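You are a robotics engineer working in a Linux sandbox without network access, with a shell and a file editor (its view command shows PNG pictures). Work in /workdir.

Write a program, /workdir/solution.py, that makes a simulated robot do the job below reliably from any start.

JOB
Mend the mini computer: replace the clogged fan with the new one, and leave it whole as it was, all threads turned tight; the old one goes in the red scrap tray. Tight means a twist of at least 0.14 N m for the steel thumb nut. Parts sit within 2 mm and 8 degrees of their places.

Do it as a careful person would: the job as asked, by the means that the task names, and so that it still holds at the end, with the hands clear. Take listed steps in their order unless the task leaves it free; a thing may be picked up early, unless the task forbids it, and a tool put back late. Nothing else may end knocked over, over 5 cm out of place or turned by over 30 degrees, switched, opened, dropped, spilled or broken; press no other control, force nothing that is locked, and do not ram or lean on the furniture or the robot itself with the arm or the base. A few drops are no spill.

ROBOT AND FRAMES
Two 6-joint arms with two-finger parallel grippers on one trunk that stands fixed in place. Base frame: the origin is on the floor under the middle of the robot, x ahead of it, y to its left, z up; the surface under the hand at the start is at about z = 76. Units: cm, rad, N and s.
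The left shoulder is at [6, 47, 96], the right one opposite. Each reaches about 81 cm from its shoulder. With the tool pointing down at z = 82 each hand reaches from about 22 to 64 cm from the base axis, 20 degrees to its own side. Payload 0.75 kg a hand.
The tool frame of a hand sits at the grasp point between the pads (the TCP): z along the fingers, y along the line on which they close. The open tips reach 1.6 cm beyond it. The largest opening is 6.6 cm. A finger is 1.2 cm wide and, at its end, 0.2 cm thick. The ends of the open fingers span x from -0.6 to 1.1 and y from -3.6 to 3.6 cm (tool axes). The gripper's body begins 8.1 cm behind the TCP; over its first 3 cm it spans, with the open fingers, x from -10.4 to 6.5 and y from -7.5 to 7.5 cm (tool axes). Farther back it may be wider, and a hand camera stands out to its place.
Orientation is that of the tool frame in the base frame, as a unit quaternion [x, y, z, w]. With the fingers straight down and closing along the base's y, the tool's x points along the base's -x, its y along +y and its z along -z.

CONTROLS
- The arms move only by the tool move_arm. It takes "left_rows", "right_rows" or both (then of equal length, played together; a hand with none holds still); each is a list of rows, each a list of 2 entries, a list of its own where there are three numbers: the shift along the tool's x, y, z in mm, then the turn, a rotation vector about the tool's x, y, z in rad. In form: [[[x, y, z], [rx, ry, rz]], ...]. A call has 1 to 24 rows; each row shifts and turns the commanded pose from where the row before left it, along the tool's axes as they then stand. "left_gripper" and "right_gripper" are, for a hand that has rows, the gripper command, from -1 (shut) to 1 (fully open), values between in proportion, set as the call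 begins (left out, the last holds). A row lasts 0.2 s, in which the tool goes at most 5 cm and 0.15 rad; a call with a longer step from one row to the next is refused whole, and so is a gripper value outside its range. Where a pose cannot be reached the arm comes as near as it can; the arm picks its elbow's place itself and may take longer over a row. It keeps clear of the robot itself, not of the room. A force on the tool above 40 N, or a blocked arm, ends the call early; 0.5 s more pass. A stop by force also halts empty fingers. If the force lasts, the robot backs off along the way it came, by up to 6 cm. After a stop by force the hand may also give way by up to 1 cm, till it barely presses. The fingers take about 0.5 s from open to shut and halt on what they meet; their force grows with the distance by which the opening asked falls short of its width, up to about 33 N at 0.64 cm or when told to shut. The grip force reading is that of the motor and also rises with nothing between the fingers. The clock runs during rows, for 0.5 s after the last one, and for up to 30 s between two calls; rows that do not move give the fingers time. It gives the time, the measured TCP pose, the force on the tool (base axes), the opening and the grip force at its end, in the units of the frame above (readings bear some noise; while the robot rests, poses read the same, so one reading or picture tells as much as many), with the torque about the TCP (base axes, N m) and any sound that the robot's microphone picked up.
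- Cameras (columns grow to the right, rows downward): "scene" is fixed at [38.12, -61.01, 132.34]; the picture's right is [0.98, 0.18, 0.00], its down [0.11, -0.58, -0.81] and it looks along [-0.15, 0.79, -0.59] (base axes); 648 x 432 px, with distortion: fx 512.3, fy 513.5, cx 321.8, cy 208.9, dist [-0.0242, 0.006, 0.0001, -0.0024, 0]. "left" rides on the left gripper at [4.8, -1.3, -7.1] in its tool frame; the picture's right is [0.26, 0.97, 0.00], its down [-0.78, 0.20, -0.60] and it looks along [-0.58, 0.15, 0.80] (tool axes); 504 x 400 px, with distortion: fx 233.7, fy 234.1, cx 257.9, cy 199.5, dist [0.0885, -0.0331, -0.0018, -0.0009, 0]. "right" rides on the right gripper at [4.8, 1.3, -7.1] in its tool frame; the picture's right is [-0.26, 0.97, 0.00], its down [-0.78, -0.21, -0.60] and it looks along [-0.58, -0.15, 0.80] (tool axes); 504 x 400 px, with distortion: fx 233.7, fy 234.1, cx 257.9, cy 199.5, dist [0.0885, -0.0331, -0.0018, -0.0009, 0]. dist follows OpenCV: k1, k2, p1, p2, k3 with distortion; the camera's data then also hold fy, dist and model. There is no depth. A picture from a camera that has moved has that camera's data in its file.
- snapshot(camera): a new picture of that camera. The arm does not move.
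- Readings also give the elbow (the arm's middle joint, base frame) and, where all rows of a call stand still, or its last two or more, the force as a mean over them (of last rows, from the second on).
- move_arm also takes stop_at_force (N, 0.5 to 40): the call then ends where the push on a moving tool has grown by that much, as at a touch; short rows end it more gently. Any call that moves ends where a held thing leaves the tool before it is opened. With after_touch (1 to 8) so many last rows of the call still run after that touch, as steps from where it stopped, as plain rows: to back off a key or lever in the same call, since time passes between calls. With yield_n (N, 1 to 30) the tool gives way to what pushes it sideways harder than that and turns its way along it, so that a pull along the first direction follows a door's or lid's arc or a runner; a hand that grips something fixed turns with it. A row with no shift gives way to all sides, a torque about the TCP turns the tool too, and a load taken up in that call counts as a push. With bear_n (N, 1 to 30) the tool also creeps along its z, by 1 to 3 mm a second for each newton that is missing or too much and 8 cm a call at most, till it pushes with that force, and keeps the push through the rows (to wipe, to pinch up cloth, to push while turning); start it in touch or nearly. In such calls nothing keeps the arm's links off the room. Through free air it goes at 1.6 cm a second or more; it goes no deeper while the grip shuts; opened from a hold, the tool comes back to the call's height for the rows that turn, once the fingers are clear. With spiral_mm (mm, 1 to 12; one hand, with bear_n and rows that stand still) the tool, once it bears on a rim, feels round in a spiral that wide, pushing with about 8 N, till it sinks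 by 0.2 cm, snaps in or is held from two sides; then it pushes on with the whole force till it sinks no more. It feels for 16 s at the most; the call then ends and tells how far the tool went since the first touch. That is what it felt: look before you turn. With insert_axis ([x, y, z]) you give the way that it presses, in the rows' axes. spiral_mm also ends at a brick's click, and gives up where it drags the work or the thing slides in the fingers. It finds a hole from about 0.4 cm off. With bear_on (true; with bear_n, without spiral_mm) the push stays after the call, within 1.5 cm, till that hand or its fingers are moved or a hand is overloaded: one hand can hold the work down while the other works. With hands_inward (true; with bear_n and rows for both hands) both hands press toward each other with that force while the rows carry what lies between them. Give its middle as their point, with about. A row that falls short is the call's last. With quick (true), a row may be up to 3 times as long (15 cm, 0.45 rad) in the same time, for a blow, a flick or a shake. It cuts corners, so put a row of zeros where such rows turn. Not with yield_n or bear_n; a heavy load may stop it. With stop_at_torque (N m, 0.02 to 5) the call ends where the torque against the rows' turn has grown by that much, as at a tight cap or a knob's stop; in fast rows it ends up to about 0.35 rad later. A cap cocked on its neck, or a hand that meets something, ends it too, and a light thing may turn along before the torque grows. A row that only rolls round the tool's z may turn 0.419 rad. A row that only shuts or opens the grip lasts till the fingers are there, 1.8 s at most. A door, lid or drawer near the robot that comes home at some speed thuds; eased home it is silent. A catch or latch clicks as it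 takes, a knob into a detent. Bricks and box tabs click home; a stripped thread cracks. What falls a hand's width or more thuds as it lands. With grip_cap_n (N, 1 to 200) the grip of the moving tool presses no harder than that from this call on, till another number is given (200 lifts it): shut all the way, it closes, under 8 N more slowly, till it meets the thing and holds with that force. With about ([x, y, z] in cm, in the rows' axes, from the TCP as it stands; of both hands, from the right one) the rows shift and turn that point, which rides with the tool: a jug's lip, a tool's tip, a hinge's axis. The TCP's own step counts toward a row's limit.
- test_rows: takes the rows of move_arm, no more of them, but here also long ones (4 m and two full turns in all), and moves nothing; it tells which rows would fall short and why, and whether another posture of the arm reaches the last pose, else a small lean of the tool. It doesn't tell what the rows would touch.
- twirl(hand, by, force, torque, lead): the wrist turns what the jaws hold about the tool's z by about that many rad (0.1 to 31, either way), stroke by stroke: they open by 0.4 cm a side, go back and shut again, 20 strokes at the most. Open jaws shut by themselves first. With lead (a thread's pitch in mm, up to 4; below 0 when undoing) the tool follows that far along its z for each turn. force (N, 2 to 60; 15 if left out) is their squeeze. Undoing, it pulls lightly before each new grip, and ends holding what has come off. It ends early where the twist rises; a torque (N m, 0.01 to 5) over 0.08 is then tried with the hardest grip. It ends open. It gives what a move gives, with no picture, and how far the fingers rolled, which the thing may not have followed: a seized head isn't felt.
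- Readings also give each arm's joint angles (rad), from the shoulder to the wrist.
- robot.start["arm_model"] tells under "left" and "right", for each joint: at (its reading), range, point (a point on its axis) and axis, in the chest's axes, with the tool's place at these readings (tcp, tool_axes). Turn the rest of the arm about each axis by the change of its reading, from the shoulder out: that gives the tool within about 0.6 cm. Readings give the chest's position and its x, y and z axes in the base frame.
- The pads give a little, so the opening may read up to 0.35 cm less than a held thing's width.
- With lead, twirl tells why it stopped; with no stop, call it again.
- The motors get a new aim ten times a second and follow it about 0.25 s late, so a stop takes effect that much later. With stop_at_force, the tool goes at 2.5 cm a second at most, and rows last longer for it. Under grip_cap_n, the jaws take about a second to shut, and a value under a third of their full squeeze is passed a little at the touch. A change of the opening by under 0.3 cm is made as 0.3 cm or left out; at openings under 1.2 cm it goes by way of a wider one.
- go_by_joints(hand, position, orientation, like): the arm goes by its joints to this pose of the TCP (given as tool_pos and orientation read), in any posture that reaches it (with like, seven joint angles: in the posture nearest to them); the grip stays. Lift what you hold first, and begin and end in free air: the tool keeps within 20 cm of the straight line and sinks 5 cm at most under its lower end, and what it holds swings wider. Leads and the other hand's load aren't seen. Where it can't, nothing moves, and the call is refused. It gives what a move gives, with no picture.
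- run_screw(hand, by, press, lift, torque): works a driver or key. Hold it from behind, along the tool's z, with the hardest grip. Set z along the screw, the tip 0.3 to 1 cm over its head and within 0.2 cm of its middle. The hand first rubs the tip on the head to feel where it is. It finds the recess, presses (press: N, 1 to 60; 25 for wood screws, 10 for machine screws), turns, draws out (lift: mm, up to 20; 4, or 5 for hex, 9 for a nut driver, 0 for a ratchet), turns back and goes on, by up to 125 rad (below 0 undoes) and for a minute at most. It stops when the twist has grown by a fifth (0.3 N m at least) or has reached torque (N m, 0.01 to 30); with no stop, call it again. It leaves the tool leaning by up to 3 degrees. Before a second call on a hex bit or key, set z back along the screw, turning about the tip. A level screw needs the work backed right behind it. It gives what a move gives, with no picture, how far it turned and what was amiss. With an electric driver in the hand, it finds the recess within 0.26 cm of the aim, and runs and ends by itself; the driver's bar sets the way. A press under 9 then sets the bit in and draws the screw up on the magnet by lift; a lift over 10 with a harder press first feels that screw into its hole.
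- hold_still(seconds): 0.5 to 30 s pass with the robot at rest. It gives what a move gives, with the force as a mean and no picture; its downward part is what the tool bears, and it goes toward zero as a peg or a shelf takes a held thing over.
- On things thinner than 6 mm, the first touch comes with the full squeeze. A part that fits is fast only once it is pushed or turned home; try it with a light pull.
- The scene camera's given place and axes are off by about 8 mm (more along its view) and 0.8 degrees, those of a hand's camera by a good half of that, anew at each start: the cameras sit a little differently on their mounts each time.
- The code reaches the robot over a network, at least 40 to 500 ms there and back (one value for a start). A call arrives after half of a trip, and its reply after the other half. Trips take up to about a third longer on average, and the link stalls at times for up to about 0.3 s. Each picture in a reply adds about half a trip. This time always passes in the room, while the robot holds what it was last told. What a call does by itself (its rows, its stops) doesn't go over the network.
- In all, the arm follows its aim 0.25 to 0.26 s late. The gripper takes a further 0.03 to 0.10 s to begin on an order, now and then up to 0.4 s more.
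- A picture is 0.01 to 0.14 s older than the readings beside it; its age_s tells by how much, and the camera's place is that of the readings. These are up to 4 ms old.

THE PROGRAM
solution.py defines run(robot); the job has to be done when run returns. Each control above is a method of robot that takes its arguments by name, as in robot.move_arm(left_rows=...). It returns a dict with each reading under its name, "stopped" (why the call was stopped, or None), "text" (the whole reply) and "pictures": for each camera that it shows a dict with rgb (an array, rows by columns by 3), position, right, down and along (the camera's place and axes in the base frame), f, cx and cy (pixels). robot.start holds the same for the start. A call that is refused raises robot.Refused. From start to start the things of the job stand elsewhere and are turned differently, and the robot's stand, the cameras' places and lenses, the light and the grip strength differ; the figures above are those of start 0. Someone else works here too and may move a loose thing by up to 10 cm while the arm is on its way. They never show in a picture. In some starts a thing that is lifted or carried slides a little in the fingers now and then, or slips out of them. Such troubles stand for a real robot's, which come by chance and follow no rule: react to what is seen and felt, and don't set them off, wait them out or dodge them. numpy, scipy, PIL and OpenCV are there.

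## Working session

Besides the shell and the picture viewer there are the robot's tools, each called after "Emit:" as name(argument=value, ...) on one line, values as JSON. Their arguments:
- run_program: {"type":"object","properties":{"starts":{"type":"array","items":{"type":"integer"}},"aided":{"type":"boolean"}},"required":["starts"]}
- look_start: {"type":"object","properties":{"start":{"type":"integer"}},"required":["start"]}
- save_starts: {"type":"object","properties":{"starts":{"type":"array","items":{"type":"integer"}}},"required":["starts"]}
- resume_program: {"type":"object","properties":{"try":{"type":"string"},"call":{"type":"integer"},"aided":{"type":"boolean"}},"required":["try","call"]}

Start 0 reads:
t: 0.0
left_tool_pos: [35.72, 21.85, 106.83]
left_orientation: [0.0, 1.0, 0.003, -0.003]
left_ft_force: [-0.3, 0.6, 0.1]
left_wrist_torque: [-0.05, -0.03, 0.01]
left_grip_width: 6.61
left_grip_force: 0.0
left_joint angles: [0.702, 0.108, 0.0, 1.408, 0.002, 1.635, 0.7]
left_elbow: [13.01, 41.11, 125.2]
right_tool_pos: [34.75, -6.45, 97.34]
right_orientation: [-0.001, 1.0, -0.006, -0.004]
right_ft_force: [0.4, 0.4, 0.1]
right_wrist_torque: [0.02, 0.01, 0.0]
right_grip_width: 6.61
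right_grip_force: 0.0
right_joint angles: [0.955, 0.518, 0.0, 1.112, 0.0, 1.525, 0.951]
right_elbow: [17.6, -30.6, 119.11]
chest position: [0.01, 0.01, 96.0]
chest axes: [[1.0, -0.0002, 0.0], [0.0002, 1.0, 0.0], [0.0, 0.0, 1.0]]
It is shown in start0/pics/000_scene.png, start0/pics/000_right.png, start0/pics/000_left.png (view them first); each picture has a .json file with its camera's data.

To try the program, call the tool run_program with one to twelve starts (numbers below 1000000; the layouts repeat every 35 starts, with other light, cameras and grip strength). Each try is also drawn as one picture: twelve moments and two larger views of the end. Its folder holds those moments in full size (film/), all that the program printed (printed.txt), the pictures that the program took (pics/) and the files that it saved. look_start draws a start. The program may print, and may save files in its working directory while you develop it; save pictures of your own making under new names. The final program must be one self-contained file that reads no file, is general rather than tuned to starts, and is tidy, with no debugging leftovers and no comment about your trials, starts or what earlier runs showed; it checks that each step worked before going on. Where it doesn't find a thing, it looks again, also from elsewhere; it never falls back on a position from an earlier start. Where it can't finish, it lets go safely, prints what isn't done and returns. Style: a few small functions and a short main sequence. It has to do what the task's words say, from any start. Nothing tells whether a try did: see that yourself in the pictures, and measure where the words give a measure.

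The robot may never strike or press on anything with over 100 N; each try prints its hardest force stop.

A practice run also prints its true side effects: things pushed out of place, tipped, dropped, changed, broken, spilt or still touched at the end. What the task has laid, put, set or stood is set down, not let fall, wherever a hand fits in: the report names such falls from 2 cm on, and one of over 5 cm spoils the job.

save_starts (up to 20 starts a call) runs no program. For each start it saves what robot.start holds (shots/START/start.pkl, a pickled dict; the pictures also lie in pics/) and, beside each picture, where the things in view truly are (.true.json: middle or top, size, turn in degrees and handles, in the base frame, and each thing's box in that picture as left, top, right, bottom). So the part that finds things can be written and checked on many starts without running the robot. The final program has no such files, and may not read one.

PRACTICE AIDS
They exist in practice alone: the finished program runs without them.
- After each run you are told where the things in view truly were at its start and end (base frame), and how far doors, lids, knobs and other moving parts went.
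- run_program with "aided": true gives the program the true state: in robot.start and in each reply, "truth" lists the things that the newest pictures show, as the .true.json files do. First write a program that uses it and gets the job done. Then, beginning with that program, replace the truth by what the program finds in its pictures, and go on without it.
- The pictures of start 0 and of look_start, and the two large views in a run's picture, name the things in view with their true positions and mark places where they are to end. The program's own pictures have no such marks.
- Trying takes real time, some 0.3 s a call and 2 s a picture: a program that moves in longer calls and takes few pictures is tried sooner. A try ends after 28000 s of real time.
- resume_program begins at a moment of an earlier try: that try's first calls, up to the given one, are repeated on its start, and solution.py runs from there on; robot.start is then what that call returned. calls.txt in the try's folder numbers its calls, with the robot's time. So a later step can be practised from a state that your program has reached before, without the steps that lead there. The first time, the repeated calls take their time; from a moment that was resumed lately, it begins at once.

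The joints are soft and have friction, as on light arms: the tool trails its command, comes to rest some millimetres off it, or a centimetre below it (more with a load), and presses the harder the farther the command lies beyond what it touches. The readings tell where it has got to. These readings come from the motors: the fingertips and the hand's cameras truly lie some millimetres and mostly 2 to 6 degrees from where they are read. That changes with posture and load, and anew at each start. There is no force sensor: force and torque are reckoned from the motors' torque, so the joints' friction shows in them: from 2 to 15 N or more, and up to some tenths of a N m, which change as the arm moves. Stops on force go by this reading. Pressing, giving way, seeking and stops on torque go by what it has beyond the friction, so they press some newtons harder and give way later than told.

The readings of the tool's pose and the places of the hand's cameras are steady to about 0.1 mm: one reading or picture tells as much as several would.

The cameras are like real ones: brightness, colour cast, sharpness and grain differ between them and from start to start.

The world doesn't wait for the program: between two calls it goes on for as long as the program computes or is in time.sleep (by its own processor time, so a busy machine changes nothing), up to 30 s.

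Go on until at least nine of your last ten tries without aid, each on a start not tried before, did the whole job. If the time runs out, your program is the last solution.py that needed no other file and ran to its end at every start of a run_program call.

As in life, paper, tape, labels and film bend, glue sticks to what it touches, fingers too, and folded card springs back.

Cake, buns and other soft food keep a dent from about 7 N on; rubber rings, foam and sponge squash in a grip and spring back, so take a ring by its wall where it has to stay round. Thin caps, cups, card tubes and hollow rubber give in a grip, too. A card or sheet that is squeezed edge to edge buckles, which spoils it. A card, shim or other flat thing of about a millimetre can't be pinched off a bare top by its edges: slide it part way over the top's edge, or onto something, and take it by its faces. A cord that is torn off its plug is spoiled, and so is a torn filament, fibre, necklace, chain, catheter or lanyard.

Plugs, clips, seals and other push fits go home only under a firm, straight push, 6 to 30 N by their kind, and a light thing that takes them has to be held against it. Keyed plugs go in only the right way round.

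```bash
cd /workdir; ls -laR . | head -50; cat start0/pics/*.json; nproc; free -g; python3 -c "import cv2, scipy, numpy; print(cv2.__version__, scipy.__version__, numpy.__version__)"; pip list 2>/dev/null
```

```text
.:
total 16
drwxr-xr-x  4 agent agent 4096 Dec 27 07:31 .
drwxr-xr-x 22 root  root  4096 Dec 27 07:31 ..
drwxr-xr-x  2 agent agent 4096 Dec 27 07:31 pics
drwxr-xr-x  3 agent agent 4096 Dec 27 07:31 start0

./pics:
total 8
drwxr-xr-x 2 agent agent 4096 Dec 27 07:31 .
drwxr-xr-x 4 agent agent 4096 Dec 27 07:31 ..

./start0:
total 12
drwxr-xr-x 3 agent agent 4096 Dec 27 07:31 .
drwxr-xr-x 4 agent agent 4096 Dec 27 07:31 ..
drwxr-xr-x 2 agent agent 4096 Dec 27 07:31 pics

./start0/pics:
total 1044
drwxr-xr-x 2 agent agent   4096 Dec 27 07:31 .
drwxr-xr-x 3 agent agent   4096 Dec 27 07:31 ..
-rw-r--r-- 1 agent agent    272 Jan  1  1970 000_left.json
-rw-r--r-- 1 agent agent 303602 Jan  1  1970 000_left.png
-rw-r--r-- 1 agent agent    275 Jan  1  1970 000_right.json
-rw-r--r-- 1 agent agent 272562 Jan  1  1970 000_right.png
-rw-r--r-- 1 agent agent    272 Jan  1  1970 000_scene.json
-rw-r--r-- 1 agent agent 464264 Jan  1  1970 000_scene.png
{"position": [30.99, 20.61, 113.99], "right": [-0.2548, 0.967, 0.0053], "down": [0.78, 0.2022, 0.5923], "along": [0.5717, 0.155, -0.8057], "f": 233.7, "cx": 257.9, "cy": 199.5, "fy": 234.1, "dist": [0.0885, -0.0331, -0.0018, -0.0009, 0], "model": "radial", "age_s": 0.076}{"position": [30.01, -5.12, 104.34], "right": [0.2557, 0.9666, -0.015], "down": [0.7799, -0.1972, 0.594], "along": [0.5712, -0.1636, -0.8043], "f": 233.7, "cx": 257.9, "cy": 199.5, "fy": 234.1, "dist": [0.0885, -0.0331, -0.0018, -0.0009, 0], "model": "radial", "age_s": 0.09}{"position": [38.12, -61.01, 132.34], "right": [0.983, 0.1836, 0.0], "down": [0.1089, -0.5831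, -0.805], "along": [-0.1478, 0.7913, -0.5932], "f": 512.3, "cx": 321.8, "cy": 208.9, "fy": 513.5, "dist": [-0.0242, 0.006, 0.0001, -0.0024, 0], "model": "radial", "age_s": 0.092}2
               total        used        free      shared  buff/cache   available
Mem:               3           0           3           0           0           3
Swap:              0           0           0
4.12.0 1.16.1 2.3.5
```

View /workdir/start0/pics/000_scene.png

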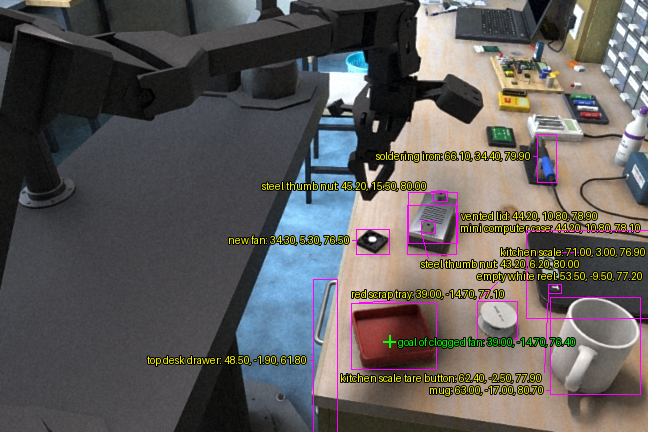

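View /workdir/start0/pics/000_right.png

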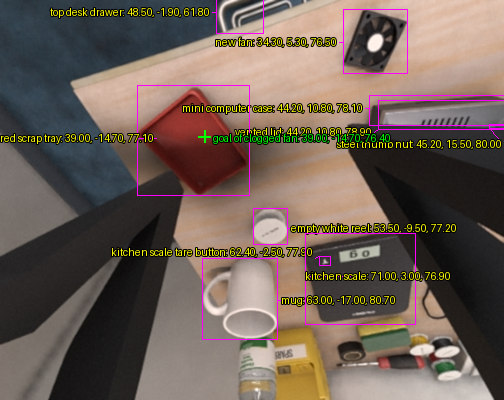

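View /workdir/start0/pics/000_left.png

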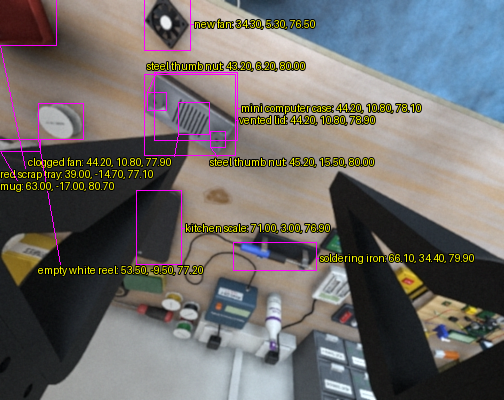

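Emit:
save_starts(starts=[0,1,2,3,4,5,6,7,8,9,10,11,12,13,14,15,16,17,18,19])

```text
shots/0: start.pkl, pics/000_scene.true.json, pics/000_right.true.json, pics/000_left.true.json
shots/1: start.pkl, pics/000_scene.true.json, pics/000_right.true.json, pics/000_left.true.json
shots/2: start.pkl, pics/000_scene.true.json, pics/000_right.true.json, pics/000_left.true.json
shots/3: start.pkl, pics/000_scene.true.json, pics/000_right.true.json, pics/000_left.true.json
shots/4: start.pkl, pics/000_scene.true.json, pics/000_right.true.json, pics/000_left.true.json
shots/5: start.pkl, pics/000_scene.true.json, pics/000_right.true.json, pics/000_left.true.json
shots/6: start.pkl, pics/000_scene.true.json, pics/000_right.true.json, pics/000_left.true.json
shots/7: start.pkl, pics/000_scene.true.json, pics/000_right.true.json, pics/000_left.true.json
shots/8: start.pkl, pics/000_scene.true.json, pics/000_right.true.json, pics/000_left.true.json
shots/9: start.pkl, pics/000_scene.true.json, pics/000_right.true.json, pics/000_left.true.json
shots/10: start.pkl, pics/000_scene.true.json, pics/000_right.true.json, pics/000_left.true.json
shots/11: start.pkl, pics/000_scene.true.json, pics/000_right.true.json, pics/000_left.true.json
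shots/12: start.pkl, pics/000_scene.true.json, pics/000_right.true.json, pics/000_left.true.json
shots/13: start.pkl, pics/000_scene.true.json, pics/000_right.true.json, pics/000_left.true.json
shots/14: start.pkl, pics/000_scene.true.json, pics/000_right.true.json, pics/000_left.true.json
shots/15: start.pkl, pics/000_scene.true.json, pics/000_right.true.json, pics/000_left.true.json
shots/16: start.pkl, pics/000_scene.true.json, pics/000_right.true.json, pics/000_left.true.json
shots/17: start.pkl, pics/000_scene.true.json, pics/000_right.true.json, pics/000_left.true.json
shots/18: start.pkl, pics/000_scene.true.json, pics/000_right.true.json, pics/000_left.true.json
shots/19: start.pkl, pics/000_scene.true.json, pics/000_right.true.json, pics/000_left.true.json
```

Emit:
look_start(start=1)

```text
t: 0.0
left_tool_pos: [33.79, 24.66, 104.25]
left_orientation: [0.001, 1.0, 0.004, -0.003]
left_ft_force: [0.1, 0.2, 0.0]
left_wrist_torque: [0.03, -0.03, 0.0]
left_grip_width: 6.6
left_grip_force: 0.0
left_joint angles: [0.677, -0.002, 0.0, 1.632, 0.0, 1.522, 0.675]
left_elbow: [10.6, 43.3, 126.0]
right_tool_pos: [34.26, -8.95, 99.75]
right_orientation: [-0.001, 1.0, -0.005, -0.003]
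right_ft_force: [-0.1, 0.4, -0.2]
right_wrist_torque: [-0.01, 0.04, -0.02]
right_grip_width: 6.6
right_grip_force: 0.0
right_joint angles: [0.932, 0.421, 0.0, 1.19, 0.0, 1.545, 0.93]
right_elbow: [16.49, -32.8, 120.9]
chest position: [-0.0, -0.01, 95.99]
chest axes: [[1.0, -0.0002, 0.0], [0.0002, 1.0, 0.0], [0.0, 0.0, 1.0]]
pictures: runs/002_start1/pics/000_scene.png, runs/002_start1/pics/000_right.png, runs/002_start1/pics/000_left.png
```

```bash
cd /workdir; ls -R shots/0; for f in shots/0/pics/*.true.json; do echo $f; cat $f; echo; done; python3 -c "
import pickle
d=pickle.load(open('shots/0/start.pkl','rb'))
for k,v in d.items():
    if k=='pictures':
        for c,p in v.items(): print(c,{a:(b if a!='rgb' else b.shape) for a,b in p.items()})
    else: print(k,':',v)
"
```

```text
shots/0:
pics
start.pkl

shots/0/pics:
000_left.json
000_left.png
000_left.true.json
000_right.json
000_right.png
000_right.true.json
000_scene.json
000_scene.png
000_scene.true.json
shots/0/pics/000_left.true.json
{"time_s": 0.0, "things": [{"name": "mini computer case", "centre": [44.2, 10.8, 78.1], "size": [12.2, 5.8, 4.2], "yaw": -102.0, "tilt": 0, "foot_top_z": [76.0, 80.3], "box": [154, 72, 237, 140]}, {"name": "vented lid", "centre": [44.2, 10.8, 78.9], "size": [12.2, 5.8, 0.8], "yaw": -102.0, "tilt": 0, "foot_top_z": [78.5, 79.3], "box": [144, 74, 235, 155]}, {"name": "new fan", "centre": [34.3, 5.3, 76.5], "size": [4.0, 4.0, 1.0], "yaw": 152.0, "tilt": 0, "foot_top_z": [76.0, 77.0], "box": [144, -6, 190, 50]}, {"name": "steel thumb nut", "centre": [45.2, 15.5, 80.0], "size": [2.1, 2.1, 1.3], "yaw": -102.0, "tilt": 0, "foot_top_z": [79.3, 80.6], "box": [210, 131, 225, 147]}, {"name": "steel thumb nut", "centre": [43.2, 6.2, 80.0], "size": [2.1, 2.1, 1.3], "yaw": -102.0, "tilt":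 0, "foot_top_z": [79.3, 80.6], "box": [147, 92, 166, 110]}, {"name": "clogged fan", "centre": [44.2, 10.8, 77.9], "size": [4.0, 4.0, 1.0], "yaw": -102.0, "tilt": 0, "foot_top_z": [77.4, 78.4], "box": [178, 102, 209, 134]}, {"name": "red scrap tray", "top": [39.0, -14.7, 76.4], "size": [7.6, 9.0], "yaw": -72.0}, {"name": "red scrap tray", "centre": [39.0, -14.7, 77.1], "size": [8.5, 10.0, 2.2], "yaw": -72.0, "tilt": 0, "foot_top_z": [76.0, 78.2], "box": [-5, -8, 56, 45]}, {"name": "empty white reel", "centre": [53.5, -9.5, 77.2], "size": [5.0, 5.0, 2.4], "yaw": -70.0, "tilt": 0, "foot_top_z": [76.0, 78.4], "box": [38, 103, 83, 139]}, {"name": "kitchen scale tare button", "centre": [62.4, -2.5, 77.9], "handles": [[62.4, -2.5, 78.1]], "moves": "slides", "axis": [0.0, 0.0, -1.0], "now": -0.0, "shut_open": [0.0, 0.2]}, {"name": "mug", "centre": [63.0, -17.0, 80.7], "size": [11.6, 7.8, 9.5], "yaw": -120.0, "tilt": 0, "foot_top_z": [76.0, 85.5], "handles": [[60.3, -21.7, 81.5]], "box": [-5, 139, 40, 151]}, {"name": "top desk drawer", "centre": [48.5, -1.9, 61.8], "handles": [[27.0, -2.0, 66.0]], "moves": "slides", "axis": [-1.0, 0.0, 0.0], "now": 0.0, "shut_open": [0.0, 36.0]}, {"name": "soldering iron", "centre": [66.1, 34.4, 79.9], "size": [17.3, 1.8, 1.8], "yaw": -90.0, "tilt": 7, "foot_top_z": [78.9, 80.9], "box": [233, 242, 316, 270]}, {"name": "kitchen scale", "centre": [71.0, 3.0, 76.9], "size": [17.0, 22.0, 1.8], "yaw": -90.0, "tilt": 0, "foot_top_z": [76.0, 77.8], "box": [136, 190, 181, 264]}]}
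shots/0/pics/000_right.true.json
{"time_s": 0.0, "things": [{"name": "mini computer case", "centre": [44.2, 10.8, 78.1], "size": [12.2, 5.8, 4.2], "yaw": -102.0, "tilt": 0, "foot_top_z": [76.0, 80.3], "box": [369, 95, 509, 125]}, {"name": "vented lid", "centre": [44.2, 10.8, 78.9], "size": [12.2, 5.8, 0.8], "yaw": -102.0, "tilt": 0, "foot_top_z": [78.5, 79.3], "box": [378, 100, 517, 129]}, {"name": "new fan", "centre": [34.3, 5.3, 76.5], "size": [4.0, 4.0, 1.0], "yaw": 152.0, "tilt": 0, "foot_top_z": [76.0, 77.0], "box": [343, 9, 407, 73]}, {"name": "steel thumb nut", "centre": [45.2, 15.5, 80.0], "size": [2.1, 2.1, 1.3], "yaw": -102.0, "tilt": 0, "foot_top_z": [79.3, 80.6], "box": [489, 124, 508, 128]}, {"name": "steel thumb nut", "centre": [43.2, 6.2, 80.0], "size": [2.1, 2.1, 1.3], "yaw": -102.0, "tilt": 0, "foot_top_z": [79.3, 80.6]}, {"name": "clogged fan", "centre": [44.2, 10.8, 77.9], "size": [4.0, 4.0, 1.0], "yaw": -102.0, "tilt": 0, "foot_top_z": [77.4, 78.4]}, {"name": "red scrap tray", "top": [39.0, -14.7, 76.4], "size": [7.6, 9.0], "yaw": -72.0}, {"name": "red scrap tray", "centre": [39.0, -14.7, 77.1], "size": [8.5, 10.0, 2.2], "yaw": -72.0, "tilt": 0, "foot_top_z": [76.0, 78.2], "box": [137, 85, 249, 195]}, {"name": "empty white reel", "centre": [53.5, -9.5, 77.2], "size": [5.0, 5.0, 2.4], "yaw": -70.0, "tilt": 0, "foot_top_z": [76.0, 78.4], "box": [253, 208, 287, 244]}, {"name": "kitchen scale tare button", "centre": [62.4, -2.5, 77.9], "handles": [[62.4, -2.5, 78.1]], "moves": "slides", "axis": [0.0, 0.0, -1.0], "now": -0.0, "shut_open": [0.0, 0.2], "box": [319, 256, 330, 265]}, {"name": "mug", "centre": [63.0, -17.0, 80.7], "size": [11.6, 7.8, 9.5], "yaw": -120.0, "tilt": 0, "foot_top_z": [76.0, 85.5], "handles": [[60.3, -21.7, 81.5]], "box": [202, 258,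 277, 339]}, {"name": "top desk drawer", "centre": [48.5, -1.9, 61.8], "handles": [[27.0, -2.0, 66.0]], "moves": "slides", "axis": [-1.0, 0.0, 0.0], "now": 0.0, "shut_open": [0.0, 36.0], "box": [216, -5, 263, 33]}, {"name": "soldering iron", "centre": [66.1, 34.4, 79.9], "size": [17.3, 1.8, 1.8], "yaw": -90.0, "tilt": 7, "foot_top_z": [78.9, 80.9]}, {"name": "kitchen scale", "centre": [71.0, 3.0, 76.9], "size": [17.0, 22.0, 1.8], "yaw": -90.0, "tilt": 0, "foot_top_z": [76.0, 77.8], "box": [305, 233, 415, 324]}]}
shots/0/pics/000_scene.true.json
{"time_s": 0.0, "things": [{"name": "mini computer case", "centre": [44.2, 10.8, 78.1], "size": [12.2, 5.8, 4.2], "yaw": -102.0, "tilt": 0, "foot_top_z": [76.0, 80.3], "box": [407, 205, 456, 254]}, {"name": "vented lid", "centre": [44.2, 10.8, 78.9], "size": [12.2, 5.8, 0.8], "yaw": -102.0, "tilt": 0, "foot_top_z": [78.5, 79.3], "box": [408, 192, 457, 243]}, {"name": "new fan", "centre": [34.3, 5.3, 76.5], "size": [4.0, 4.0, 1.0], "yaw": 152.0, "tilt": 0, "foot_top_z": [76.0, 77.0], "box": [356, 229, 389, 254]}, {"name": "steel thumb nut", "centre": [45.2, 15.5, 80.0], "size": [2.1, 2.1, 1.3], "yaw": -102.0, "tilt": 0, "foot_top_z": [79.3, 80.6], "box": [433, 191, 447, 201]}, {"name": "steel thumb nut", "centre": [43.2, 6.2, 80.0], "size": [2.1, 2.1, 1.3], "yaw": -102.0, "tilt": 0, "foot_top_z": [79.3, 80.6], "box": [421, 221, 435, 233]}, {"name": "clogged fan", "centre": [44.2, 10.8, 77.9], "size": [4.0, 4.0, 1.0], "yaw": -102.0, "tilt": 0, "foot_top_z": [77.4, 78.4]}, {"name": "red scrap tray", "top": [39.0, -14.7, 76.4], "size": [7.6, 9.0], "yaw": -72.0}, {"name": "red scrap tray", "centre": [39.0, -14.7, 77.1], "size": [8.5, 10.0, 2.2], "yaw": -72.0, "tilt": 0, "foot_top_z": [76.0, 78.2], "box": [351, 303, 436, 369]}, {"name":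 "empty white reel", "centre": [53.5, -9.5, 77.2], "size": [5.0, 5.0, 2.4], "yaw": -70.0, "tilt": 0, "foot_top_z": [76.0, 78.4], "box": [477, 301, 517, 339]}, {"name": "kitchen scale tare button", "centre": [62.4, -2.5, 77.9], "handles": [[62.4, -2.5, 78.1]], "moves": "slides", "axis": [0.0, 0.0, -1.0], "now": -0.0, "shut_open": [0.0, 0.2], "box": [548, 284, 561, 293]}, {"name": "mug", "centre": [63.0, -17.0, 80.7], "size": [11.6, 7.8, 9.5], "yaw": -120.0, "tilt": 0, "foot_top_z": [76.0, 85.5], "handles": [[60.3, -21.7, 81.5]], "box": [550, 297, 640, 394]}, {"name": "top desk drawer", "centre": [48.5, -1.9, 61.8], "handles": [[27.0, -2.0, 66.0]], "moves": "slides", "axis": [-1.0, 0.0, 0.0], "now": 0.0, "shut_open": [0.0, 36.0], "box": [313, 279, 337, 436]}, {"name": "soldering iron", "centre": [66.1, 34.4, 79.9], "size": [17.3, 1.8, 1.8], "yaw": -90.0, "tilt": 7, "foot_top_z": [78.9, 80.9], "box": [537, 134, 556, 182]}, {"name": "kitchen scale", "centre": [71.0, 3.0, 76.9], "size": [17.0, 22.0, 1.8], "yaw": -90.0, "tilt": 0, "foot_top_z": [76.0, 77.8], "box": [526, 230, 655, 318]}]}
stopped : None
text : t: 0.0
left_tool_pos: [35.72, 21.85, 106.83]
left_orientation: [0.0, 1.0, 0.003, -0.003]
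left_ft_force: [-0.3, 0.6, 0.1]
left_wrist_torque: [-0.05, -0.03, 0.01]
left_grip_width: 6.61
left_grip_force: 0.0
left_joint angles: [0.702, 0.108, 0.0, 1.408, 0.002, 1.635, 0.7]
left_elbow: [13.01, 41.11, 125.2]
right_tool_pos: [34.75, -6.45, 97.34]
right_orientation: [-0.001, 1.0, -0.006, -0.004]
right_ft_force: [0.4, 0.4, 0.1]
right_wrist_torque: [0.02, 0.01, 0.0]
right_grip_width: 6.61
right_grip_force: 0.0
right_joint angles: [0.955, 0.518, 0.0, 1.112, 0.0, 1.525, 0.951]
right_elbow: [17.6, -30.6, 119.11]
chest position: [0.01, 0.01, 96.0]
chest axes: [[1.0, -0.0002, 0.0], [0.0002, 1.0, 0.0], [0.0, 0.0, 1.0]]
t : 0.0
left_tool_pos : [35.72, 21.85, 106.83]
left_orientation : [0.0, 1.0, 0.003, -0.003]
left_ft_force : [-0.3, 0.6, 0.1]
left_wrist_torque : [-0.05, -0.03, 0.01]
left_grip_width : 6.61
left_grip_force : 0.0
left_joint angles : [0.702, 0.108, 0.0, 1.408, 0.002, 1.635, 0.7]
left_elbow : [13.01, 41.11, 125.2]
right_tool_pos : [34.75, -6.45, 97.34]
right_orientation : [-0.001, 1.0, -0.006, -0.004]
right_ft_force : [0.4, 0.4, 0.1]
right_wrist_torque : [0.02, 0.01, 0.0]
right_grip_width : 6.61
right_grip_force : 0.0
right_joint angles : [0.955, 0.518, 0.0, 1.112, 0.0, 1.525, 0.951]
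right_elbow : [17.6, -30.6, 119.11]
chest position : [0.01, 0.01, 96.0]
chest axes : [[1.0, -0.0002, 0.0], [0.0002, 1.0, 0.0], [0.0, 0.0, 1.0]]
scene {'position': array([ 38.12, -61.01, 132.34]), 'right': array([0.983 , 0.1836, 0.    ]), 'down': array([ 0.1089, -0.5831, -0.805 ]), 'along': array([-0.1478,  0.7913, -0.5932]), 'f': 512.3, 'cx': 321.8, 'cy': 208.9, 'fy': 513.5, 'dist': array([-0.0242,  0.006 ,  0.0001, -0.0024,  0.    ]), 'model': 'radial', 'age_s': 0.092, 'rgb': (432, 648, 3)}
right {'position': array([ 30.01,  -5.12, 104.34]), 'right': array([ 0.2557,  0.9666, -0.015 ]), 'down': array([ 0.7799, -0.1972,  0.594 ]), 'along': array([ 0.5712, -0.1636, -0.8043]), 'f': 233.7, 'cx': 257.9, 'cy': 199.5, 'fy': 234.1, 'dist': array([ 0.0885, -0.0331, -0.0018, -0.0009,  0.    ]), 'model': 'radial', 'age_s': 0.09, 'rgb': (400, 504, 3)}
left {'position': array([ 30.99,  20.61, 113.99]), 'right': array([-0.2548,  0.967 ,  0.0053]), 'down': array([0.78  , 0.2022, 0.5923]), 'along': array([ 0.5717,  0.155 , -0.8057]), 'f': 233.7, 'cx': 257.9, 'cy': 199.5, 'fy': 234.1, 'dist': array([ 0.0885, -0.0331, -0.0018, -0.0009,  0.    ]), 'model': 'radial', 'age_s': 0.076, 'rgb': (400, 504, 3)}
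arm_model : {'left': {'at': [0.70197, 0.10786, 0.0, 1.40883, 0.00122, 1.63502, 0.70058], 'range': [[-3.05433, 3.05433], [-1.81514, 1.22173], [0.0, 0.0], [0.03491, 3.10669], [-3.05433, 3.05433], [-1.8326, 2.19911], [-3.05433, 3.05433]], 'point': [[6.0, 47.0, -4.8], [6.0, 47.0, 0.0], [6.0, 47.0, 0.0], [12.99, 41.09, 29.18], [28.24, 28.2, 30.27], [35.86, 21.75, 30.81], [35.77, 21.81, 20.33]], 'axis': [[0.0, 0.0, -1.0], [0.6457, 0.7636, 0.0], [0.0, 0.0, 0.0], [0.6457, 0.7636, 0.0], [-0.7624, 0.6448, -0.0541], [0.6458, 0.7635, -0.0012], [0.0085, -0.0056, 0.9999]], 'slides': [False, False, False, False, False, False, False], 'tcp': [35.7, 21.86, 10.83], 'tool_axes': [[-1.0, 0.0006, 0.0077], [0.0007, 1.0, 0.0056], [-0.0077, 0.0056, -1.0]]}, 'right': {'at': [0.954, 0.51906, 0.0, 1.11108, 0.00017, 1.52594, 0.95208], 'range': [[-3.05433, 3.05433], [-1.81514, 1.22173], [0.0, 0.0], [0.03491, 3.10669], [-3.05433, 3.05433], [-1.8326, 2.19911], [-3.05433, 3.05433]], 'point': [[6.0, -47.0, -4.81], [6.0, -47.0, 0.0], [6.0, -47.0, 0.0], [17.6, -30.64, 23.09], [29.15, -14.36, 21.91], [34.92, -6.21, 21.31], [34.83, -6.34, 10.84]], 'axis': [[0.0, 0.0, 1.0], [-0.8157, 0.5784, 0.0], [0.0, 0.0, 0.0], [-0.8157, 0.5784, 0.0], [0.5774, 0.8143, -0.0594], [-0.8157, 0.5784, 0.0001], [-0.0085, -0.0119, -0.9999]], 'slides': [False, False, False, False, False, False, False], 'tcp': [34.76, -6.45, 1.34], 'tool_axes': [[-1.0, -0.0011, 0.0078], [-0.0012, 0.9999, -0.0119], [-0.0077, -0.0119, -0.9999]]}}
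```

Emit:
save_starts(starts=[20,21,22,23,24,25,26,27,28,29,30,31,32,33,34])

```text
shots/20: start.pkl, pics/000_scene.true.json, pics/000_right.true.json, pics/000_left.true.json
shots/21: start.pkl, pics/000_scene.true.json, pics/000_right.true.json, pics/000_left.true.json
shots/22: start.pkl, pics/000_scene.true.json, pics/000_right.true.json, pics/000_left.true.json
shots/23: start.pkl, pics/000_scene.true.json, pics/000_right.true.json, pics/000_left.true.json
shots/24: start.pkl, pics/000_scene.true.json, pics/000_right.true.json, pics/000_left.true.json
shots/25: start.pkl, pics/000_scene.true.json, pics/000_right.true.json, pics/000_left.true.json
shots/26: start.pkl, pics/000_scene.true.json, pics/000_right.true.json, pics/000_left.true.json
shots/27: start.pkl, pics/000_scene.true.json, pics/000_right.true.json, pics/000_left.true.json
shots/28: start.pkl, pics/000_scene.true.json, pics/000_right.true.json, pics/000_left.true.json
shots/29: start.pkl, pics/000_scene.true.json, pics/000_right.true.json, pics/000_left.true.json
shots/30: start.pkl, pics/000_scene.true.json, pics/000_right.true.json, pics/000_left.true.json
shots/31: start.pkl, pics/000_scene.true.json, pics/000_right.true.json, pics/000_left.true.json
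shots/32: start.pkl, pics/000_scene.true.json, pics/000_right.true.json, pics/000_left.true.json
shots/33: start.pkl, pics/000_scene.true.json, pics/000_right.true.json, pics/000_left.true.json
shots/34: start.pkl, pics/000_scene.true.json, pics/000_right.true.json, pics/000_left.true.json
```

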